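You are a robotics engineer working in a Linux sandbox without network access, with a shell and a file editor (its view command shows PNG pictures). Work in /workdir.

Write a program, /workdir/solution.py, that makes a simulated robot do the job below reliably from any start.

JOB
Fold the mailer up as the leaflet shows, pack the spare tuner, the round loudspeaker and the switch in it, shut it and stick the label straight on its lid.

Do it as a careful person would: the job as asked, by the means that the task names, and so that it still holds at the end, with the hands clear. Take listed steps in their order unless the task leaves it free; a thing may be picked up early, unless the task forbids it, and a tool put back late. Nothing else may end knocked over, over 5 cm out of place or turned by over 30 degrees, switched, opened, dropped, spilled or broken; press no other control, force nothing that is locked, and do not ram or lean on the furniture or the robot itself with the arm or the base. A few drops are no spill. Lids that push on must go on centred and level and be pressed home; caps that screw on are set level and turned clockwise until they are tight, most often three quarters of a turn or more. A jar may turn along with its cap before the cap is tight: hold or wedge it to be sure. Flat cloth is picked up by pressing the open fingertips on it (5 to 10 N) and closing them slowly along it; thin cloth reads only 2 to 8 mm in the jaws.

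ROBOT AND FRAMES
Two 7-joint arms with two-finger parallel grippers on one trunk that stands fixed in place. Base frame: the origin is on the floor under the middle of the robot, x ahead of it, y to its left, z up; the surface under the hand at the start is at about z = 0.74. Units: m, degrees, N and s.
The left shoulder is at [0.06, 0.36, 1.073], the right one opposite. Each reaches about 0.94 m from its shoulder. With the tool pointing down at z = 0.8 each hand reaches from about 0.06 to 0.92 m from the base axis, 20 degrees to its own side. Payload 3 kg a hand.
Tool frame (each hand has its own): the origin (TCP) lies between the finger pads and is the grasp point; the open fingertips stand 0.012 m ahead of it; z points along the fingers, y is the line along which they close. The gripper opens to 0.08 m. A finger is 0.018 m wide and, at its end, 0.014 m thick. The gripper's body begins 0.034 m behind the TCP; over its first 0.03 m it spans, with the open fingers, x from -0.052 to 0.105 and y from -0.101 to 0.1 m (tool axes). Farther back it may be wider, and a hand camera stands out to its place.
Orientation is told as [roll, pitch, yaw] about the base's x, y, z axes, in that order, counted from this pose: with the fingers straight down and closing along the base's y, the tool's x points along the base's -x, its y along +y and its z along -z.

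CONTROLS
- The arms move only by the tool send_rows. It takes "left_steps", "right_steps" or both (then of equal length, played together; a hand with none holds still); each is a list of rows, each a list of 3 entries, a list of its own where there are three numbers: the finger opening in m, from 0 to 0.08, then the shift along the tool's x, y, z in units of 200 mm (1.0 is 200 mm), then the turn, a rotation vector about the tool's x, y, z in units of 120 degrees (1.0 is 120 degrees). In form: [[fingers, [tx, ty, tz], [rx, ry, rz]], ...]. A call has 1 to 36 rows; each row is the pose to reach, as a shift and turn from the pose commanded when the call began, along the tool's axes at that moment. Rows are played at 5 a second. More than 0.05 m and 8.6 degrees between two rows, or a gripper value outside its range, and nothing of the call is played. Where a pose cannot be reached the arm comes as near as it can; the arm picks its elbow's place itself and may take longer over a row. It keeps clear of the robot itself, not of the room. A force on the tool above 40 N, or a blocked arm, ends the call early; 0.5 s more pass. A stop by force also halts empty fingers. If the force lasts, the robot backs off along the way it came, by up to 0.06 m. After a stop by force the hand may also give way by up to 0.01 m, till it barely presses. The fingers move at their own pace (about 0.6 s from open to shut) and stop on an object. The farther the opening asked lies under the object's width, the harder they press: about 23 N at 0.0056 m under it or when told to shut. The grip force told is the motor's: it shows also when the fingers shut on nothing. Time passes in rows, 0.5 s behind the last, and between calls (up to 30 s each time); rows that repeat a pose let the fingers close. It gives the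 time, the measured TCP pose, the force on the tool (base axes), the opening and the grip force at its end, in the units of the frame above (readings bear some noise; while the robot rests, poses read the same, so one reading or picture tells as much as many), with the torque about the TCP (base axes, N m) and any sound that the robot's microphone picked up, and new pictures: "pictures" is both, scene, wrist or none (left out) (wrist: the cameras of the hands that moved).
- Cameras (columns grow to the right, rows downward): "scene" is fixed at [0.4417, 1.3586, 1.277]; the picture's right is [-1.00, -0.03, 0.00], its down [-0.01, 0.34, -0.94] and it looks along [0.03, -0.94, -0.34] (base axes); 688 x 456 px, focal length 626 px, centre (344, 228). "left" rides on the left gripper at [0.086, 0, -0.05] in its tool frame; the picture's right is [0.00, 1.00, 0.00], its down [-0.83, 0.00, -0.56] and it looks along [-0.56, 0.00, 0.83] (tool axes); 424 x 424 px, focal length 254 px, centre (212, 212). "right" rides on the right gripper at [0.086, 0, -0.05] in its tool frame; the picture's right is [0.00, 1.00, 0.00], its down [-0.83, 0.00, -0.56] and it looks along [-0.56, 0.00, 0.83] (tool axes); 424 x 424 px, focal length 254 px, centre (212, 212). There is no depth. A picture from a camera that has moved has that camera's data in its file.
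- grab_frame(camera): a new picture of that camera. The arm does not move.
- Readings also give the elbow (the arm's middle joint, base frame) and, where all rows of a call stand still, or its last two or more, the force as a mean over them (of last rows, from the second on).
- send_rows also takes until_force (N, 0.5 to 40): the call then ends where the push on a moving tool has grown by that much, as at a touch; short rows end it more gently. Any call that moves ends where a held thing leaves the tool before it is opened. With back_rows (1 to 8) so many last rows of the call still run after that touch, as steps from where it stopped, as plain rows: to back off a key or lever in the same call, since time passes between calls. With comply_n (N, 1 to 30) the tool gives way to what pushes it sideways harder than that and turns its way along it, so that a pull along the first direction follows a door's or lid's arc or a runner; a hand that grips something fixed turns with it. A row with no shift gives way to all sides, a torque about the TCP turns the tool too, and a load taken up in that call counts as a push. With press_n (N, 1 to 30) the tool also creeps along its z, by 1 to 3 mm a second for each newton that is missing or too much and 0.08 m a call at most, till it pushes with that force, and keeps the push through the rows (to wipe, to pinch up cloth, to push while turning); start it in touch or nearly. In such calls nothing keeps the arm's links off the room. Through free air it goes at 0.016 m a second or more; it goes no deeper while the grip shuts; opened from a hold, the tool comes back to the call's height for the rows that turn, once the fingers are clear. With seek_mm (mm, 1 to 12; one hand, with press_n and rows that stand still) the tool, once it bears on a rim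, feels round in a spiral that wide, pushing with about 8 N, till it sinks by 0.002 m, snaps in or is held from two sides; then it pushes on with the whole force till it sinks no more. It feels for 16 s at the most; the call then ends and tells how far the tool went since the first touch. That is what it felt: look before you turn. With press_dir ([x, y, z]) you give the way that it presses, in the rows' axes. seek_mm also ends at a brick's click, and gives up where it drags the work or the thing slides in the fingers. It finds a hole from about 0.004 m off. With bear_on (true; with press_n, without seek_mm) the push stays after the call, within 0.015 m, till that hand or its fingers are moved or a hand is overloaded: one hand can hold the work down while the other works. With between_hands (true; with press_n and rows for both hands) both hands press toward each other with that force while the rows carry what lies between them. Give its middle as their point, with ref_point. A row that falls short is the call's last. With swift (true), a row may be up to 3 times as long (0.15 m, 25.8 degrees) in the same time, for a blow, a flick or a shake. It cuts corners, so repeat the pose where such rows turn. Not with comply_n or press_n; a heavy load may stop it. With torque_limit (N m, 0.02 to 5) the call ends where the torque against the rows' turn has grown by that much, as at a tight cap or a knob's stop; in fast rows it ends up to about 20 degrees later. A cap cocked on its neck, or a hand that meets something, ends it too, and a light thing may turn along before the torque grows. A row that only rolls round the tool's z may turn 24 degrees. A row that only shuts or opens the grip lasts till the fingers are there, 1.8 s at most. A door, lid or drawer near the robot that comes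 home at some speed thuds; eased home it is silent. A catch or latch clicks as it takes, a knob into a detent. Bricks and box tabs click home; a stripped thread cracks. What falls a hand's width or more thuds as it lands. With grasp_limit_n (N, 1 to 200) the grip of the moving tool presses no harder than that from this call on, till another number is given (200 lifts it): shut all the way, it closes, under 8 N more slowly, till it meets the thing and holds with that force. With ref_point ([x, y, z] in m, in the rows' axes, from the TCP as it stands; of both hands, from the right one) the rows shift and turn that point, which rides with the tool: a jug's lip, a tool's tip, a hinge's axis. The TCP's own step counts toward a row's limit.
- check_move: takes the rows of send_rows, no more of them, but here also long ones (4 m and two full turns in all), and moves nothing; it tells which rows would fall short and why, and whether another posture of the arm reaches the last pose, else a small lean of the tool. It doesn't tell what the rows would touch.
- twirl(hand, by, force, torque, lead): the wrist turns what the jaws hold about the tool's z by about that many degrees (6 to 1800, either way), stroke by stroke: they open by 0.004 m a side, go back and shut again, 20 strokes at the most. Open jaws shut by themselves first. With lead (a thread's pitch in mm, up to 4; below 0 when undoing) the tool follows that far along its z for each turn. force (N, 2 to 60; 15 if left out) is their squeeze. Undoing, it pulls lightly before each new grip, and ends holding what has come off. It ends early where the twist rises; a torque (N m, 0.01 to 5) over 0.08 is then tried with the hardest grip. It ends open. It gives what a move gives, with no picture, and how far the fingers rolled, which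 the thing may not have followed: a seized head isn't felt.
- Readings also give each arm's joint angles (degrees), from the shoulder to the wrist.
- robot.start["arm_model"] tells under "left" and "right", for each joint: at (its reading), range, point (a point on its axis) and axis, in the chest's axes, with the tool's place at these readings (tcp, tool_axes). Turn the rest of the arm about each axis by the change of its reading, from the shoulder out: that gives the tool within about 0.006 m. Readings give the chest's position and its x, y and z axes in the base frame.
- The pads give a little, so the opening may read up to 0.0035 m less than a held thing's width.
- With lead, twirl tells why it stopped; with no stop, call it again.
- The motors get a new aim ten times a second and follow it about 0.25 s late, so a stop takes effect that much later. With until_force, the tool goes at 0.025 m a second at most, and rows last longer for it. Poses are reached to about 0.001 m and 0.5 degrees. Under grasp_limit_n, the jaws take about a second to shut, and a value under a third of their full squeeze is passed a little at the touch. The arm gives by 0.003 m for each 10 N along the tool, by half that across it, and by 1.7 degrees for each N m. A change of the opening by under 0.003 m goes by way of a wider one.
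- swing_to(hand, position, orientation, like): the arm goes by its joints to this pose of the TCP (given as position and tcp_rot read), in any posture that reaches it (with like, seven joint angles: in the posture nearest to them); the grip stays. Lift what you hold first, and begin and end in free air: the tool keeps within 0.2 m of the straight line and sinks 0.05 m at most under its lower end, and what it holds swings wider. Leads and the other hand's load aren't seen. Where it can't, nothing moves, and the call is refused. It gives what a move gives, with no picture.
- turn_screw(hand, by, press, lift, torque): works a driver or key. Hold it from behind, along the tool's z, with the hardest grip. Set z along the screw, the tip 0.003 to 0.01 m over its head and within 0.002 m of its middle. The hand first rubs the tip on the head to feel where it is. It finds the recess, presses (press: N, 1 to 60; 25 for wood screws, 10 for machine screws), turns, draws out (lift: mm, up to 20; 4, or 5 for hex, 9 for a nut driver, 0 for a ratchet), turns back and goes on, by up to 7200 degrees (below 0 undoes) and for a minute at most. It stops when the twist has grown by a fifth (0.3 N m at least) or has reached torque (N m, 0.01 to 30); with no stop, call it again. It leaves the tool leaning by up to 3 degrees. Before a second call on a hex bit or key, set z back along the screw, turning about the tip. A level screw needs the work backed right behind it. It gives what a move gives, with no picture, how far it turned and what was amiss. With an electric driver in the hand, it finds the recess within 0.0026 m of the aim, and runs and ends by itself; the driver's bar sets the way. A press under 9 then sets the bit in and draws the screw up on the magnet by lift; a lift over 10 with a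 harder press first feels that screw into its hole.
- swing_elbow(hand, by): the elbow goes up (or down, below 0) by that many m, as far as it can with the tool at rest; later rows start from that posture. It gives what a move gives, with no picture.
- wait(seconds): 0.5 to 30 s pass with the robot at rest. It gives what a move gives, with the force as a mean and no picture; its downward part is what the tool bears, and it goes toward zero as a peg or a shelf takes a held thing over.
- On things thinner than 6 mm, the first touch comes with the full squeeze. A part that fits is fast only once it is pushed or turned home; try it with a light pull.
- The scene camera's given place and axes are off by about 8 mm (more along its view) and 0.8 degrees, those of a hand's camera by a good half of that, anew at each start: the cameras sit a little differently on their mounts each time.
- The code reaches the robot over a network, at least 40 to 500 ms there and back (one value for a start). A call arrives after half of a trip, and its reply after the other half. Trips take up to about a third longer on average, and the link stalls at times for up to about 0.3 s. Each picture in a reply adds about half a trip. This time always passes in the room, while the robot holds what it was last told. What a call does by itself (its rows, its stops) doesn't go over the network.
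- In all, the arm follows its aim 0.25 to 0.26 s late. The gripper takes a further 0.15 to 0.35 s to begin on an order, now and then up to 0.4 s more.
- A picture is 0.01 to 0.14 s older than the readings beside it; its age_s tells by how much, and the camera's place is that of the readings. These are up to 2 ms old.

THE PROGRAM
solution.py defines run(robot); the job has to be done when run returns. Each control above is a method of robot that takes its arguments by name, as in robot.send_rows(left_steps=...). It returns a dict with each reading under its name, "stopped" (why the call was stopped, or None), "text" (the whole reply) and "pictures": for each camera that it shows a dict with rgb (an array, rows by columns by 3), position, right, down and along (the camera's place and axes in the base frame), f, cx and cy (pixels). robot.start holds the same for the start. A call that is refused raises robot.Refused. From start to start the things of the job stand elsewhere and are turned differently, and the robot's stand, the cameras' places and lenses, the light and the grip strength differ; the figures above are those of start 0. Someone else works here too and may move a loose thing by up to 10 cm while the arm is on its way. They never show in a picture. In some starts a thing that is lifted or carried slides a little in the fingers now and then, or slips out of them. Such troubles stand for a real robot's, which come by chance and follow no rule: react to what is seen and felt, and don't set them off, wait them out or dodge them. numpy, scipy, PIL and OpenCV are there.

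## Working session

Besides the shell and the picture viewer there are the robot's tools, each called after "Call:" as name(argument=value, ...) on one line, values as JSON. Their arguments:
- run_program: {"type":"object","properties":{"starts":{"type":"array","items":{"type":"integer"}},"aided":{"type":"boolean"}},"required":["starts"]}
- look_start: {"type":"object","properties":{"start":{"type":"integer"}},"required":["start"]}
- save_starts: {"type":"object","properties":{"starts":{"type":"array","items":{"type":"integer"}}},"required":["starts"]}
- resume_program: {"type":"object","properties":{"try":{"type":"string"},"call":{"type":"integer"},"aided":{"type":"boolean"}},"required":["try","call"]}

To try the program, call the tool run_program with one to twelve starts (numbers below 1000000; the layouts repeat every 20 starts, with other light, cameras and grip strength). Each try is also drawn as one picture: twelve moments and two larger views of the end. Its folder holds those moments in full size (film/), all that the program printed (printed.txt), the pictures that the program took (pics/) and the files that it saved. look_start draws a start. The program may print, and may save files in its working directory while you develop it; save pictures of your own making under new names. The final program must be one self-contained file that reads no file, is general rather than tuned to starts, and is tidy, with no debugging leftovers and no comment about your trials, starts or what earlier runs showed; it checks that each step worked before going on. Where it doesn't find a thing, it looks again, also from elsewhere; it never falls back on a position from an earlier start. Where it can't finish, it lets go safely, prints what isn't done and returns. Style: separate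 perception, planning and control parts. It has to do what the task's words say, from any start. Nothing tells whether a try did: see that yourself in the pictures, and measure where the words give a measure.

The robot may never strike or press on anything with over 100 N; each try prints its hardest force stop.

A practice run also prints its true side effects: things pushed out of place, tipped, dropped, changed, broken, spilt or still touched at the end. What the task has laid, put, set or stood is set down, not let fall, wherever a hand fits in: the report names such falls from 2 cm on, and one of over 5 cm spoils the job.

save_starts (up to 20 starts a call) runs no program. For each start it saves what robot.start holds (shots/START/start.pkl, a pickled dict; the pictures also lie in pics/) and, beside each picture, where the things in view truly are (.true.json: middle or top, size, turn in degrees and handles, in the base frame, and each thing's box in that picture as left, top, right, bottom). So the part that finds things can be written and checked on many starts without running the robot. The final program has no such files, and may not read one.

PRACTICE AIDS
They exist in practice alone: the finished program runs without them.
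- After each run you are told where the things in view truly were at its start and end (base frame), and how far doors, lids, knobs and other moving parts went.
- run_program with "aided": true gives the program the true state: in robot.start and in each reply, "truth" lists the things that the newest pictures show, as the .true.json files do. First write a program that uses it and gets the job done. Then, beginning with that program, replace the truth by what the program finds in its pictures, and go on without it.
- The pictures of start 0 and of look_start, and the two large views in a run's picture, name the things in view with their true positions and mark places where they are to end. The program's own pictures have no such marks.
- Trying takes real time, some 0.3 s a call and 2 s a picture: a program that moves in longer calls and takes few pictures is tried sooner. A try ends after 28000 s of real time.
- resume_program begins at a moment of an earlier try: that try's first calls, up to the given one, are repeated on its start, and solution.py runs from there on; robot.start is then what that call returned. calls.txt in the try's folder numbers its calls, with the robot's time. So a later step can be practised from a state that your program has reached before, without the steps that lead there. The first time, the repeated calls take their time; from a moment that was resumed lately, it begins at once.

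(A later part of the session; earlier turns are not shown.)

```bash
cd /workdir && cat src/steps.py
```

```text
class Worker:
    """Moves the hands in the mailer's frame, drags the mailer about and takes pictures."""

    def __init__(self, robot):
        self.arms = Arms(robot)
        self.models = {hand: ArmModel(robot.start, hand) for hand in HANDS}
        self.mounts = {hand: np.zeros(len(MOUNT_SPREAD)) for hand in HANDS}
        self.room = Room(min(-460, 1000 * robot.start['right_elbow'][1] - 130))
        self.box, self.angles = Frame((450, 0, TABLE), -90), {}
        self.failed_at = []

    def here(self, hand):
        return self.box.local(self.arms.aim[hand])

    def force(self, hand):
        return self.box.axes.T @ self.arms.force(hand)

    def go(self, paths, **options):
        """Move along paths given in the mailer's frame."""
        stopped = self.arms.move({hand: self.box.place(path) for hand, path in paths.items()}, **options)
        if stopped:
            raise Trouble(stopped)

    def shift(self, hand, x=0.0, y=0.0, z=0.0, grip=None, **options):
        self.go({hand: shifted(self.here(hand), x, y, z, grip)}, **options)

    def rise(self, hand):
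        """Draw the hand straight up, as far as the arm can; set upright where it can't otherwise."""
        for lean in (1, 0):
            aim = self.arms.aim[hand]
            if aim[2] > TABLE + HIGH - 1 or not self.arms.move({hand: raised(aim, TABLE + HIGH) * (1, 1, 1, 1, lean, lean, 1)}):
                return
        if self.here(hand)[2] < 120:
            raise Trouble(f'the {hand} hand is stuck')

    def withdraw(self):
        """Draw both hands up; the higher one goes first, and out of the other's way."""
        first, second = sorted(HANDS, key=lambda hand: -self.arms.aim[hand][2])
        if self.here(second)[2] < HIGH - 1:
            self.park(first)
            self.rise(second)

    def outline(self, hand):
        return self.models[hand].outline(self.arms.joints(hand))

    def postures(self, hand, poses):
        return self.models[hand].postures(poses, self.outline(OTHER[hand]), self.room)

    def travel(self, hand, pose, joints, splits=2):
        """Swing to a pose of the base frame; where there is no direct way, by way of postures in between."""
        if self.arms.swing(hand, pose, joints):
            return
        if not splits:
            raise Trouble(f'the {hand} arm finds no way')
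        self.travel(hand, *self.models[hand].halfway(self.arms.joints(hand), joints), splits - 1)
        self.travel(hand, pose, joints, splits - 1)

    def hover(self, hand, path, later=(), partner=None):
        """Go high above the path's start, in a posture that can follow it and leaves room for the partner's path."""
        self.rise(hand)
        poses = from_above(self.box.place([*path, *later]))
        ways = self.postures(hand, poses)
        if partner is not None:
            other, work = self.models[OTHER[hand]], from_above(partner)
            ways = [(strain + other.postures(work, self.models[hand].outline(joints[-1]), self.room)[0][0], joints)
                    for strain, joints in ways]
            ways.sort(key=lambda way: way[0])
        self.planned(hand, ways[0][1][0], ways[0][0])
        for strain, joints in ways:
            if strain < ways[0][0] + 25:
                self.travel(hand, poses[0], joints[0])
                if self.arms.can_follow(hand, poses[1:len(path) + 1]):
                    return
        raise Trouble(f'the {hand} arm cannot follow its path from any posture')

    def enter(self, hand, path, later=(), partner=None):
        self.hover(hand, path, later, partner)
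        self.go({hand: [shifted(path[0], z=25), path[0]]})

    def park(self, hand, beside=None):
        """Draw the hand straight up, then away from the mailer, and from where the other arm is going to be."""
        self.rise(hand)
        away = self.arms.aim[hand][:2] - self.box.origin[:2]
        if beside is None and np.linalg.norm(away) > 335 and SIDE[hand] * away[1] < -150:
            return
        other, options = self.outline(OTHER[hand]), []
        other = other if beside is None else np.r_[other, beside]
        points = [self.box.origin + (350 * cos(angle), -SIDE[hand] * 350 * sin(angle), HIGH + 30) for angle in (105, 90, 120, 70)]
        for point in (*points, vec(300, -SIDE[hand] * 430, 1200), vec(550, -SIDE[hand] * 430, 1250)):
            pose = np.r_[point, wrist_middle(hand, point) - 45 * SIDE[hand], 0, 0, 80]
            strain, joints = self.models[hand].postures([pose], other, self.room)[0]
            options.append((strain, pose, joints[0]))
            if strain < 1:
                break
        self.travel(hand, *min(options, key=lambda option: option[0])[1:])

    def sight(self, hand, target, distance, posture):
        """Take a picture of a point from about this posture; from farther back where the arm would strain."""
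        back = np.r_[SHOULDER[hand] - target[:2], 0]
        axis, options = np.cross((0, 0, 1), back) / np.linalg.norm(back), []
        for lean, swing in ((0, 0), (12, 0), (0, 30), (0, -30), (24, 0), (12, 30), (12, -30), (-12, 0), (24, 30), (24, -30)):
            pose = swung(view_pose(target, distance, posture + vec(swing, 0, 0)), target, axis, lean)
            strain, joints = self.postures(hand, [pose])[0]
            options.append((strain + 0.3 * len(options), pose, joints[0]))
            if strain < 1.5:
                break
        self.rise(hand)
        self.travel(hand, *min(options, key=lambda option: option[0])[1:])
        return self.picture(hand)

    def picture(self, hand):
        if self.arms.aim[hand][6] < 80:
            self.shift(hand, grip=80, rest=2)
        self.arms.wait(0.5)
        return View(self.arms.look(hand), self.mounts[hand])

    def press(self, hand, pose, newtons=20.0):
        """Set the fingertips down from just above, and lower them till they bear with this force."""
        self.go({hand: shifted(pose, z=-newtons / 5)}, speed=7, rest=2)
        for _ in range(4):
            missing = newtons - self.force(hand)[2]
            if abs(missing) < 0.8 + newtons / 8:
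                break
            self.shift(hand, z=-np.clip(0.35 * missing, -3, 4), speed=7, rest=2)
        self.report('pressed', hand)

    def take_wall(self, hand, hold, work, thickness=CARD):
        """Grip a wall, and drag the mailer to where there is room for the work that follows."""
        goal = best_place(self.room, self.models, self.box, self.angles, work, self.failed_at)
        load = np.r_[card_points(self.angles), hand_points([hold])]
        frames = self.room.drag_path(load, self.box, goal)
        partner = goal.place(work[0][OTHER[hand]]) if OTHER[hand] in work[0] else None
        self.park(OTHER[hand])
        self.grip_wall(hand, hold, thickness, self.box.local([frame.place(hold) for frame in frames]), partner)
        self.go({hand: self.box.local([frame.place(self.here(hand)) for frame in frames])}, speed=80, spin=20)
        self.box = goal
        self.check_grip(hand, thickness, 'the wall')
        self.report('dragged', hand)

    def grip_wall(self, hand, hold, thickness=CARD, then=(), partner=None):
        path = [shifted(hold, z=35), hold, *then]
        self.enter(hand, [*path, raised(path[-1], HIGH - 60), path[-1]], partner=partner)
        self.go({hand: hold}, speed=80)
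        self.shift(hand, grip=0, rest=3)
        self.report('gripped', hand)
        self.check_grip(hand, thickness, 'the wall')

    def check_grip(self, hand, width, what):
        if not width - 2 < self.arms.opening(hand) < width + 3:
            raise Trouble(f'the {hand} hand does not hold {what}')

    def let_go(self, hand):
        self.shift(hand, grip=40, rest=2)
        self.shift(hand, y=-8, z=60)

    def retreat(self):
        """Let go of whatever the hands hold or bear on, and draw them up."""
        for hand in HANDS:
            aim = self.arms.aim[hand]
            if aim[2] < TABLE + HIGH - 1:
                self.arms.move({hand: shifted(aim, z=2, grip=max(aim[6], 56))}, rest=2, grasp_limit_n=200)
        with suppress(Trouble):
            self.withdraw()


class Job(Worker):
    """The steps of the job, each with the look that checks it."""

    def __init__(self, robot):
        super().__init__(robot)
        self.board = self.label = None

    def survey(self):
        """Find what is on the table, and set both cameras right by the flat blank."""
        wide = [self.sight('left', vec(500, 300, TABLE), 520, (180, -10, 0)),
                self.sight('right', vec(470, -400, TABLE), 500, (180, -10, 20))]
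        self.room.wall_y = table_edge(wide, 1, span(-900, -380, 4), span(380, 700, 10))
        self.box, close = find_blank(wide).frame, []
        for hand in HANDS:
            self.park(OTHER[hand])
            for distance, posture in ((420, (180, -18, 0)), (400, (180 + 90 * SIDE[hand], -8, 0)), (420, (0, -22, 0))):
                close.append(self.sight(hand, self.box.to_base((0, 40, 0)), distance, posture))
        self.box = fit(close, find_blank(close[::3]), calibrate=True, radii=(9, 6, 4, 3, 2, 2)).frame
        self.furnish(find_board(wide).frame, find_label(wide).frame, find_leaflet(wide).frame,
                     table_edge(wide + close, 0, span(190, 420, 4), span(-400, 500, 10)))

    def furnish(self, board, label, leaflet, edge):
        self.board, self.label, self.room.leaflet, self.room.edge_x = board, label, leaflet, max(edge, STAND_X)
        self.room.add('board', board, 75, 120, BOARD.thickness)
        self.room.add('parts', board, 38, 105, 28)
        self.room.add('feeder', label.moved(y=50.6), 60, 59, FEEDER.thickness)
        self.room.add('label', label, LABEL_X, LABEL_Y, FEEDER.thickness)

    def locate(self, hand, doubtful=()):
        """Measure where the mailer stands, and how the doubtful creases are bent."""
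        for hand, distance in ((hand, 400), (OTHER[hand], 470)):
            self.park(OTHER[hand])
            views = [self.sight(hand, self.box.to_base((0, 30, 20)), distance, posture)
                     for posture in ((180, 5, 0), (180 + 90 * SIDE[hand], 5, 0))]
            mailer = find_mailer(views, Thing(MAILER, self.box, self.angles), doubtful)
            self.located(views, mailer)
            if agreement(views, mailer) > 0.55:
                self.box = mailer.frame
                self.angles.update({name: mailer.angles.get(name, 0.0) for name in (*doubtful, 'back wall')})
                return
        raise Trouble('the mailer is not to be made out')

    def raise_front_wall(self):
        """Start the crease by prising at the wall's rim, then push the wall well over and hold it there."""
        lifter, x, azimuth = front_wall_grips(self.room, self.models, self.box)[len(self.failed_at)]
        holder, (near, hold) = OTHER[lifter], front_wall_holds(x, azimuth)
        sweep = [push_pose((x, -BASE_Y), vec(0, -1), 54.5, angle, (azimuth, 0, 0), 0, -2) for angle in span(14, 140, 8)]
        log('   lifter', lifter, x, azimuth)
        self.park(lifter)
        if self.angles.get('front wall', 0) < 12:
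            path = [shifted(prise_pose(0, 60, x, azimuth), z=6), prise_pose(45, 50, x, azimuth)]
            self.enter(holder, [shifted(near, z=6)], partner=self.box.place(path))
            self.enter(lifter, path)
            self.press(holder, near, 26)
            self.prise(lifter, x, azimuth)
            self.park(lifter)
        self.enter(holder, [shifted(hold, z=6)], partner=self.box.place(sweep[::4]))
        self.press(holder, hold)
        self.enter(lifter, [shifted(sweep[0], y=-10), *sweep[::4]])
        self.go({lifter: sweep[0]}, speed=20)
        self.go({lifter: sweep}, speed=80, rest=2)
        self.report('over', lifter)
        self.arms.wait(30)
        self.go({lifter: sweep[:6:-1]}, speed=80)
        self.go({lifter: shifted(self.here(lifter), y=-3, z=70), holder: shifted(self.here(holder), z=110)})
        self.angles['front wall'] = 82

    def prise(self, hand, x, azimuth):
        """Slide the fingertips over the table against the wall's rim, and lift it by friction."""
        def poses(stages, y=0.0, z=0.0):
            return {hand: [shifted(prise_pose(*stage, x, azimuth), y=y, z=z) for stage in stages]}

        self.go(poses([(0, 60)], z=3), speed=40)
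        self.press(hand, prise_pose(0, 60, x, azimuth), 2.5)
        self.shift(hand, y=7, speed=5, rest=2)
        for _ in range(6):
            self.report('edge', hand)
            missing = 19.5 + self.force(hand)[1]
            if missing < 1.5:
                break
            self.shift(hand, y=min(0.45 * missing, 3.5), speed=5, rest=2)
        rim = self.box.local(self.arms.pose(hand))[1] + FINGER_X
        radius, lag = rim + 54.5 - self.here(hand)[1] - FINGER_X, rim + 54.5 + BASE_Y
        self.go(poses([(angle, radius) for angle in span(3, 45, 3)], lag))
        self.report('prised', hand)
        risen = self.force(hand)[1] < -3
        self.go(poses([(36, 53), (26, 57), (15, 62)], lag), speed=40)
        self.report('released', hand)
        if not risen:
            raise Trouble('the fingers slipped off the front wall')

    def raise_back_wall(self):
        """Lift the base to start the crease, then sweep wall, lid and tuck flap over by their far rim."""
        def carried(angle):
            return make_pose(arc_point((-72, BASE_Y), (0, -1), angle, 2 * BASE_Y, 0), (180, 0, angle / 4), 0, (0, 0, 40.5))

        def push(angle, gap=0.0):
            return push_pose((10, BASE_Y), vec(0, 1), BACK_CHAIN, angle, (-90, -25, 0), 50, gap, 12)

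        hinge_hold, flap_hold = press_pose(68, 76, (83, 14, 15), 0), press_pose(-192, 0, (180, 5, 0), 50)
        tilt, sweep = [carried(angle) for angle in span(0, 45, 5)], [push(angle) for angle in span(12, 146, 5)]
        self.take_wall('left', front_hold('left', 72, 0), [{'left': tilt[::3], 'right': [hinge_hold]},
                                                           {'left': [flap_hold], 'right': [push(12, 25), *sweep[::3]]}])
        if self.angles.get('back wall', 0) < 12:
            self.enter('right', [shifted(hinge_hold, z=6)])
            self.press('right', hinge_hold)
            self.go({'left': tilt}, speed=60, rest=2)
            self.report('base up', 'left')
            self.arms.wait(10)
            self.go({'left': tilt[:4:-1]}, speed=60, rest=2)
            self.shift('right', z=70)
            self.go({'left': tilt[4::-1]}, speed=60, rest=2)
            self.report('base down', 'left', 'scene')
            self.angles['back wall'] = 19
        self.let_go('left')
        self.park('right')
        self.enter('left', [shifted(flap_hold, z=6)], partner=self.box.place(sweep[::3]))
        self.enter('right', [push(12, 25), *sweep[::3]])
        self.press('left', flap_hold)
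        self.go({'right': sweep[:5]}, speed=30, rest=2)
        self.report('30', 'right')
        self.go({'right': sweep[5:]}, speed=100, rest=2)
        self.report('146', 'right')
        self.arms.wait(30)
        self.go({'right': sweep[:11:-1]}, speed=100, rest=2)
< truncated lines 293-321 >
..._pose(120, 50))]
        upright = [back_wall_pose(68, 25), *[back_wall_pose(angle) for angle in span(68, 90, 5)]]
        work = [{side: tilt[::3]}, {anchor: [anchor_hold], side: reach},
                {side: [reach[-1], on_side(side, pinch_pose(24))], anchor: upright[::3]}]
        self.take_wall(side, hold, work if side == 'right' else work[:2])
        if self.angles.get(side + ' outer wall', 0) < 16:
            self.go({side: tilt}, speed=60, spin=20, rest=2)
            self.report('tilted', side)
            self.arms.wait(10)
            self.go({side: [*tilt[::-1], shifted(hold, grip=0)]}, speed=60, spin=20, rest=2)
            self.angles[side + ' outer wall'] = 24
        self.let_go(side)
        self.park(side)
        self.grip_wall(anchor, anchor_hold, partner=self.box.place(reach))
        self.shift(anchor, z=-3, speed=10)
        self.enter(side, reach, later=[on_side(side, pinch_pose(24))])
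        self.go({side: rise[1:]}, speed=60, rest=2)
        self.report('90', side + ' ' + anchor, 'scene')
        self.roll(side, [(10, 12), (25, 30), (40, 45), (55, 60), (70, 70), (85, 70)])
        self.arms.wait(6)
        self.roll(side, [(95, 70), (105, 66), (112, 50), (125, 44), (132, 40)])
        if side == 'right':
            self.arms.wait(4)
            self.roll(side, [(125, 44), (113, 49)])
        self.let_go(anchor)
        if side == 'right':
            self.enter(anchor, upright)
            self.go({anchor: upright[1:]}, speed=40, rest=2)
        else:
            self.park(anchor)
        self.lock(side)
        if side == 'right':
            self.shift(anchor, y=40, z=20)
        self.angles.update({side + ' outer wall': 90, side + ' wall top': 90, side + ' inner wall': 90, 'back wall': 86,
                            'front wall': 88, side + ' front ear': 90, side + ' back ear': 90})

    def roll(self, side, stages, pitch=0.0):
        self.go({side: on_side(side, [roll_pose(*stage, pitch) for stage in stages])}, speed=40, rest=2)
        self.report(stages[-1], side + ' ' + OTHER[side])

    def lock(self, side):
        """Pinch the rolled wall flat, and slide down on it till its tabs click into the floor."""
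        def pinch(z, **options):
            self.go({side: on_side(side, pinch_pose(z))}, speed=12, rest=4, **options)
            self.report(('pinch', z, self.arms.clicks), side)

        self.roll(side, [(135, 40), (143, 34)], 4)
        for grips in ((31, 28), (24, 20), (16, 12)):
            path = [make_pose((BASE_X + 2, -2, 41), (-90, 4, 12), grip, (0, -grip / 2, -7)) for grip in grips]
            self.go({side: on_side(side, path)}, speed=8, spin=15, rest=3)
            self.report(grips, side)
        pinch(32, grasp_limit_n=16)
        pinch(29, grasp_limit_n=5)
        for z in (24, 21, 18):
            pinch(z)
        self.shift(side, grip=24, rest=3, grasp_limit_n=200)
        self.shift(side, z=60)

    def seat_side(self, side):
        """Press on top of the side wall till both of its tabs have clicked home."""
        spots = [on_side(side, press_pose(BASE_X - 6, y, (-90, 0, 0), 0, WALL + CARD + 1)) for y in (-14, 12, -32)]
        self.park(OTHER[side])
        self.enter(side, shifted(np.array(spots), z=6))
        for spot, newtons in zip(spots, (24, 30, 30)):
            self.go({side: [raised(self.here(side), spot[2] + 6), shifted(spot, z=6)]}, speed=60)
            self.press(side, spot, newtons)
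            if self.arms.clicks >= 2:
                break
        self.shift(side, z=40)
        log('   clicks', self.arms.clicks)
        self.arms.clicks = 0

    def find_part(self, name, hand):
        """Look for a part on its board; failing that, between there and the mailer."""
        for share, distance, reach in ((0, 340, 190), (0.6, 440, 190)):
            middle = self.board.origin + share * (self.box.origin - self.board.origin)
            views = [self.sight(hand, middle, distance, posture) for posture in ((180, -10, 0), (90, -10, 0))]
            part = find_part(views, name, middle, reach, self.board)
            if part:
                return part
        raise Trouble(f'the {name} is not to be seen')

    def pack(self, name):
        hand = 'left'
        self.park(OTHER[hand])
        part = self.find_part(name, hand)
        options = []
        for grip in range(len(PARTS[name]['grips'])):
            carry = carry_path(name, grip, part.frame, self.box)
            options.append((self.postures(hand, from_above(self.box.place(carry)))[0][0] + 0.1 * grip, grip))
        grip = min(options)[1]
        carry = carry_path(name, grip, part.frame, self.box)
        self.enter(hand, [shifted(carry[0], z=90, grip=80), *carry])
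        part = confirm([self.picture(hand)], part)
        if not part:
            raise Trouble(f'the {name} has moved')
        self.part_seen(name, part)
        carry, width = carry_path(name, grip, part.frame, self.box), PARTS[name]['width']
        self.go({hand: shifted(carry[0], z=30)})
        self.go({hand: carry[0]}, speed=60, rest=1)
        self.shift(hand, grip=0, rest=3)
        self.report('held', hand)
        self.check_grip(hand, width, 'the ' + name)
        carry = shifted(carry, grip=0)
        self.go({hand: carry[1:-1]})
        self.check_grip(hand, width, 'the ' + name)
        self.go({hand: shifted(carry[-1], z=6)}, speed=80)
        self.go({hand: carry[-1]}, speed=10, rest=2)
        self.report('down', hand)
        self.check_grip(hand, width, 'the ' + name)
        self.shift(hand, grip=width + 6, rest=3)
        self.shift(hand, z=90, speed=80)
        self.part_left(name)

    def fold_wing(self, side):
        anchor = OTHER[side]
        self.room.blocks.pop('parts', None)
        hold = side_hold(anchor)
        path = on_side(side, [shifted(wing_pose(0, 14), x=20), wing_pose(0, 14), *[wing_pose(angle) for angle in span(0, 160, 8)]])
        self.take_wall(anchor, hold, [{anchor: [hold], side: path[::3]}], SIDE_WALL)
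        self.shift(anchor, z=-2, speed=10)
        self.enter(side, path)
        self.go({side: path[1:]}, speed=70, rest=2)
        self.report('160', side + ' ' + anchor)
        self.arms.wait(8)
        self.go({side: on_side(side, [*[wing_pose(angle, 2) for angle in span(160, 80, 10)], wing_pose(80, 30)])}, speed=70)
        self.shift(side, x=30 * SIDE[side])
        self.leave_side_wall(anchor)
        self.angles[side + ' lid wing'] = 95

    def leave_side_wall(self, hand):
        self.shift(hand, grip=30, rest=2)
        self.shift(hand, y=-20, z=50)

    def crease_tuck(self):
        """Start the tuck flap's crease, at a place that has room for shutting and labelling too."""
        hold, path = side_hold('left'), [fork_pose(angle, 6) for angle in span(0, 80, 8)]
        work = [{'left': [hold], 'right': path[::3]}, {'left': [lid_pose(36, 8), lid_pose(90)]},
                {'right': [tuck_pose(*stage) for stage in (TUCK_ALONE + TUCK_GUIDED)[::2]]}]
        grip = label_grips(self.room, self.models, self.label, Frame((480, 0, TABLE), -90))[0]
        self.take_wall('left', hold, work + [{hand: poses} for hand, poses in label_work(*grip).items()], SIDE_WALL)
        self.shift('left', z=-2, speed=10)
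        self.enter('right', [shifted(path[0], z=55, grip=40), *path])
        self.go({'right': shifted(path[0], grip=40)}, speed=80)
        self.go({'right': path[0]}, rest=3)
        self.go({'right': path}, rest=4)
        self.report('80', 'left right')
        self.go({'right': path[:3:-1]})
        self.go({'right': fork_pose(36, 30)}, rest=2)
        self.shift('right', y=-35, z=48)
        self.leave_side_wall('left')
        self.angles['tuck flap'] = 31

    def shut(self):
        """One hand bends the tuck flap and steers it behind the front wall; the other brings the lid down."""
        self.park('left')
        self.enter('right', [tuck_pose(*TUCK_ALONE[0], 10), *[tuck_pose(*stage) for stage in TUCK_ALONE + TUCK_GUIDED]],
                   partner=self.box.place([lid_pose(68)]))
        self.go({'right': [tuck_pose(*stage) for stage in TUCK_ALONE]}, speed=50, rest=2)
        self.report('alone', 'right', 'scene')
        self.enter('left', [lid_pose(36, 8)], later=[lid_pose(42)])
        for part in (TUCK_GUIDED[:3], TUCK_GUIDED[3:5], TUCK_GUIDED[5:]):
            self.go({'right': [tuck_pose(*stage) for stage in part], 'left': [lid_pose(lid) for lid, _ in part]}, speed=40, rest=2)
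            self.report(part[-1], 'right left', 'scene')
        self.go({'right': shifted(self.here('right'), y=-12, z=6), 'left': lid_pose(72)}, speed=30, rest=2)
        self.go({'right': shifted(self.here('right'), y=-30, z=40), 'left': lid_pose(76)}, speed=60)
        for lid in (84, 90, 94):
            self.go({'left': lid_pose(lid)}, speed=20, rest=2)
            self.report(lid, 'left')
        self.arms.wait(10)
        self.shift('left', z=60, speed=30)
        self.angles.update({'back wall': 90, 'lid': 90, 'tuck flap': 90, 'left lid wing': 92, 'right lid wing': 92})

    def find_label(self, hand):
        for distance, posture in ((260, (180, -10, 0)), (420, (180, -10, 0)), (420, (270, -10, 0))):
            views = [self.sight(hand, self.label.origin, distance, posture)]
            label = confirm(views, find_label(views))
            if label:
                return label.frame
        raise Trouble('the label is not to be seen')

    def stick_label(self):
        self.park('left')
        self.label = self.find_label('right')
        hand, slope, swing = self.reach_label()
        self.peel_label(hand, slope, swing)
        self.lay_label(hand, label_work(hand, slope, swing))
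        self.dab_label(OTHER[hand])

    def reach_label(self):
        """Choose a hand and a slant that suit both the feeder and the lid, and go above the label."""
        for hand, slope, swing in label_grips(self.room, self.models, self.label, self.box):
            path = self.label.place(label_approach(slope, swing))
            model = self.models[hand]
            self.park(OTHER[hand], model.outline(model.postures(from_above(path), None, self.room)[0][1][::3]))
            with suppress(Trouble):
                self.hover(hand, self.box.local(path))
                return hand, slope, swing
        raise Trouble('no hand reaches the label')

    def peel_label(self, hand, slope, swing):
        def go(poses, **options):
            self.go({hand: self.box.local(self.label.place(poses))}, **options)

        path = label_approach(slope, swing)
        go(path[:2])
        go(path[2:], speed=20, rest=2)
        held = shifted(path[-1], y=1, z=-1)
        go([shifted(held, grip=8)], rest=2)
        go([shifted(held, grip=0)], rest=4)
        self.label_report('gripped', hand)
        go([shifted(held, y=-2, z=10, grip=0)], speed=10, rest=2)
        self.label_report('pull', hand)
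        for _ in range(60):
            if np.linalg.norm(self.arms.force(hand)) < 1.5:
                break
            self.arms.wait(2)
        self.label_report('waited', hand)
        go([shifted(held, y=-2, z=60, grip=0)], speed=15)
        self.label_report('up', hand)

    def lay_label(self, hand, work):
        """The other hand presses the label's far edge on, so that the pad comes off its glue."""
        presser = OTHER[hand]
        (pose,), (hold,) = work[hand], work[presser]
        self.enter(hand, [shifted(pose, z=60), shifted(pose, z=9)], partner=self.box.place([hold]))
        self.go({hand: shifted(pose, z=9)}, speed=15, rest=2)
        self.label_report('laid', hand, self.box.moved(*LABEL_PLACE.origin))
        self.enter(presser, [shifted(hold, y=30, z=25), shifted(hold, z=6)])
        self.go({presser: shifted(hold, z=6)}, speed=40)
        self.press(presser, hold, 9)
        self.go({hand: shifted(pose, z=11, grip=6)}, rest=3)
        self.go({hand: [shifted(pose, y=-back, z=11 + 0.7 * back, grip=6) for back in (1, 2, 4, 8, 16, 25)]}, speed=6, rest=2)
        self.label_report('off', hand, self.box.moved(*LABEL_PLACE.origin))
        self.shift(presser, z=30)
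        self.shift(hand, y=-20, z=30)

    def dab_label(self, hand):
        self.park(OTHER[hand])
        spots = [LABEL_PLACE.place(press_pose(x, y + 3, (-90, 0, 0), 0, 0)) for y in (21, 0, -21) for x in (0, -26, 26)]
        self.enter(hand, [shifted(spot, z=12) for spot in spots])
        for spot in spots:
            self.go({hand: [raised(self.here(hand), spot[2] + 12), shifted(spot, z=12), shifted(spot, z=3)]}, speed=60)
            self.press(hand, spot, 11)
        self.shift(hand, z=40, speed=40)
        self.label_report('dabbed', hand, self.box.moved(*LABEL_PLACE.origin))

    def attempt(self, title, action, goal, looker):
        """Do a step and look at the result, till the creases named in the goal stand within their bounds."""
        self.failed_at = []
        for _ in range(3):
            trouble = None
            try:
                action()
                self.withdraw()
            except Trouble as error:
                trouble = error
                log('TROUBLE', error, self.arms.joints('left'), self.arms.joints('right'))
                self.retreat()
            if goal or trouble:
                self.locate(looker, goal)
            wrong = [name for name, (low, high) in goal.items() if not low < self.angles[name] < high]
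            if not wrong and not trouble:
                return
            print(f'{title}: {trouble or "not as it should be: " + ", ".join(wrong)}')
            if goal and not wrong:
                return
            self.failed_at.append(self.box)
        raise Trouble('three attempts failed')

    def steps(self):
        """Per step: its title, its action, the bounds of the crease angles after it, and the hand that looks at them."""
        steps = [('raise the front wall', self.raise_front_wall, {'front wall': (68, 110)}, 'left'),
                 ('raise the back wall', self.raise_back_wall, {'back wall': (66, 100)}, 'left')]
        for side in ('right', 'left'):
            goal = {f'{side} {wall} ear': (65, 135) for wall in ('front', 'back')}
            steps.append((f'fold the {side} ears', partial(self.fold_ears, side), goal, 'right'))
        for side in ('right', 'left'):
            steps.append((f'close the {side} side', partial(self.close_side, side), {side + ' outer wall': (78, 102)}, 'left'))
            steps.append((f'press the {side} side home', partial(self.seat_side, side), {}, 'left'))
        steps += [('pack the ' + name, partial(self.pack, name), {}, 'left') for name in PARTS]
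        steps += [(f'fold the {side} wing', partial(self.fold_wing, side), {side + ' lid wing': (70, 125)}, 'left')
                  for side in HANDS]
        return steps + [('crease the tuck flap', self.crease_tuck, {'tuck flap': (15, 90)}, 'right'),
                        ('shut the lid', self.shut, {'lid': (85, 100)}, 'right'),
                        ('stick the label on', self.stick_label, {}, 'right')]
```

```bash
cd /workdir && sed -n 290,324p src/steps.py; cat dev/t1.py; cat dev/build.py; cat dev/sum.sh; cat /tmp/d1.txt | head -60
```

```text
        self.report('146', 'right')
        self.arms.wait(30)
        self.go({'right': sweep[:11:-1]}, speed=100, rest=2)
        self.shift('right', y=15, z=20)
        self.angles['back wall'] = 74

    def fold_ears(self, side):
        anchor = OTHER[side]
        hold, paths = front_hold(anchor, 72, 15), {}
        for wall, gap, aside in (('front', 10, 0), ('back', 16, 35)):
            start = ear_pose(wall, 0, gap)
            paths[wall] = on_side(side, [shifted(start, x=aside, z=45), shifted(start, x=aside), start,
                                         *[ear_pose(wall, angle) for angle in span(0, 160, 8)]])
        self.take_wall(anchor, hold, [{anchor: [hold], side: path[1::3]} for path in paths.values()])
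        self.shift(anchor, z=-2, speed=10)
        for wall, path in paths.items():
            self.enter(side, path)
            self.go({side: path[1:]}, speed=70, rest=2)
            self.report(wall + ' 160', side + ' ' + anchor)
            self.arms.wait(8)
            back = [ear_pose(wall, angle, 2) for angle in span(160, 75, 10)]
            self.go({side: on_side(side, [*back, ear_pose(wall, 75, 25)])}, speed=70)
            self.angles[f'{side} {wall} ear'] = 95
        self.let_go(anchor)

    def close_side(self, side):
        """Tilt the box to start the crease, raise the outer wall, roll the inner one over the ears and lock it."""
        anchor = OTHER[side]
        hold, anchor_hold = front_hold(side, 62, -14), front_hold(anchor, 72 if side == 'right' else 66, 24)
        tilt = on_side(side, [shifted(rolled(front_hold('right', 62, -14), angle), z=1, grip=0) for angle in span(0, 52, 6)])
        rise = on_side(side, [flap_pose(18, 12), *[flap_pose(angle) for angle in span(18, 90, 8)]])
        reach = [*rise[::2], on_side(side, roll_pose(120, 50))]
        upright = [back_wall_pose(68, 25), *[back_wall_pose(angle) for angle in span(68, 90, 5)]]
        work = [{side: tilt[::3]}, {anchor: [anchor_hold], side: reach},
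                {side: [reach[-1], on_side(side, pinch_pose(24))], anchor: upright[::3]}]
def run(robot):
    job = begin(robot); steps = job.steps(); names = [s[0] for s in steps]
    try:
        if not STATE:
            job.survey()
            if TRUTH: log('   survey', offset(job))
        for s in steps[names.index(STATE['name']) if STATE else 0:]:
            mark(job, s[0]); job.attempt(*s)
        mark(job, 'end')
    except Trouble as e:
        log('GAVE UP', e)
    job.retreat()
import sys,json,glob
# build.py tail.py [run mark]
tail=sys.argv[1]; st=None; c0=0
if len(sys.argv)>2:
    d=glob.glob(f'/workdir/runs/{int(sys.argv[2]):03d}_*')[0]
    st=[json.loads(l) for l in open(d+'/marks.txt') if json.loads(l)['name']==sys.argv[3]][-1]; c0=st['call']
    print('resume',d.replace('/workdir/',''),c0)
import os
parts=[open(f'/workdir/src/{n}.py').read() for n in('geom','percep','plan','ctl','steps') if os.path.exists(f'/workdir/src/{n}.py')]
src=''.join(parts)+f'\nSTATE={st!r}\nCALL0={c0}\n'+open('/workdir/dev/dbg.py').read()+open(tail).read()
compile(src,'s','exec'); open('/workdir/solution.py','w').write(src)
# sum.sh run [pattern]
for x in /workdir/runs/$1*; do echo "#### $(basename $x)"; grep -E "${2:-^==|LOCATED|TROUBLE|GAVE|survey|refused|posture|  #|seen|lies}" $x/log.txt | sed 's/ \+/ /g' | cut -c1-${W:-170}; tail -n 5 $x/printed.txt | grep -A5 -i "error\|Traceback"; done
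start 1
  raise the front wall [545, -58, 38]  
   lifter [(1.1, 'right', -28, -90), (1.4, 'right', 28, -90), (1.6, 'right', -55, -90)] 
   lifter right -28 -90
  crease the tuck flap [570, 120, -90]  
   label grips [(3.7, 'right', 34, 0), (4.6, 'right', 46, 30), (4.8, 'right', 44, 0)]
  shut the lid [570, 120, -90] {'shut:apart': 10}
  stick the label on [570, 120, -90]  
   label grips [(3.8, 'right', 34, 0), (4.8, 'right', 44, 0), (4.9, 'right', 46, -30)]
  95 s
start 2
  raise the front wall [314, -48, 275] {'prise:apart': 7, 'raise_front_wall:apart': 10} 
   lifter [(19.7, 'left', -40, 90), (21.5, 'left', -55, -90), (21.9, 'right', -28, -90)] 
   lifter left -40 90 
   strain raise_front_wall right 3.1 [0.  0.  0.  0.  0.  0.  0.1 0.  0.1 0. ]
  fold the right ears [480, 15, -100]  
   strain fold_ears right 4.0 [0.2 0.7 0.2 0.3 0.1 0.  2.1 0.  0.2 0. ]
  crease the tuck flap [495, 15, -120]  
   label grips [(8.3, 'left', 46, 30), (8.8, 'left', 46, 50), (10.5, 'left', 54, 0)]
  shut the lid [495, 15, -120] {'shut:apart': -6, 'withdraw:apart': 2} 
   strain shut right 5.7 [0.7 0.  0.  0.  0.  0.  2.5 0.  0.1 0. ]
  stick the label on [495, 15, -120]  
   label grips [(6.4, 'left', 46, 30), (6.6, 'left', 37, 30), (7.7, 'left', 46, 50)]
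  75 s
start 3
  raise the front wall [407, -33, 241]  
   lifter [(2.2, 'left', -28, -90), (2.6, 'left', -55, -90), (2.9, 'left', -40, 90)] 
   lifter left -28 -90
  crease the tuck flap [510, 15, -90]  
   label grips [(6.5, 'right', 46, 50), (9.0, 'left', 34, 0), (9.5, 'left', 44, 0)]
  shut the lid [510, 15, -90]  
   strain shut right 3.1 [0.2 0.1 0.  0.  0.  0.  2.2 0.  0.1 0.1]
  stick the label on [510, 15, -90] {'<lambda>:apart': 8, 'lay_label:apart': -4, 'dab_label:apart': -88} 
   label grips [(6.6, 'right', 46, 50), (9.0, 'left', 34, 0), (9.5, 'left', 44, 0)] 
   strain lay_label right 3.3 [0.  0.  0.4 0.  0.  0.2 0.3 0.  0.2 0. ]
  61 s
start 4
  raise the front wall [339, 46, 263]  
   lifter [(10.4, 'right', 40, 90), (14.6, 'right', 28, -90), (14.9, 'right', 55, -90)] 
   lifter right 40 90
  pack the switch [510, 15, -90]  
   strain pack left 3.9 [2.8 0.1 0.  0.  0.  0.  0.4 0.5 0.  0. ]
  fold the right wing [510, 165, -90]  
   strain take_wall left 9.8 [1.9 1.7 0.  0.  0.  0.  1.  0.2 0.3 0.1] 
   strain fold_wing right 5.2 [0.  0.  0.1 1.6 0.  0.1 3.3 0.  0.2 0. ]
  crease the tuck flap [495, 60, -90]  
   label grips [(4.4, 'left', 34, 0), (4.6, 'left', 44, 0), (4.9, 'right', 46, 50)]
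  shut the lid [495, 60, -90]  
   strain shut right 3.2 [0.6 0.1 0.  0.  0.  0.  1.7 0.  0.1 0. ]
  stick the label on [495, 60, -90] {'lay_label:apart': 5} 
   label grips [(4.5, 'left', 34, 0), (4.7, 'left', 44, 0), (5.1, 'left', 54, 0)]
  68 s
start 5
  raise the front wall [461, -35, 296]  
   lifter [(3.0, 'right', 40, 90), (3.1, 'right', 28, -90), (3.1, 'right', 55, -90)] 
   lifter right 40 90
  crease the tuck flap [510, 30, -90]  
   label grips [(4.6, 'right', 46, 50), (4.7, 'right', 46, -50), (6.9, 'right', 46, 30)]
  shut the lid [510, 30, -90]  
   strain shut right 3.0 [0.1 0.1 0.  0.  0.  0.  2.2 0.  0.1 0.1]
```

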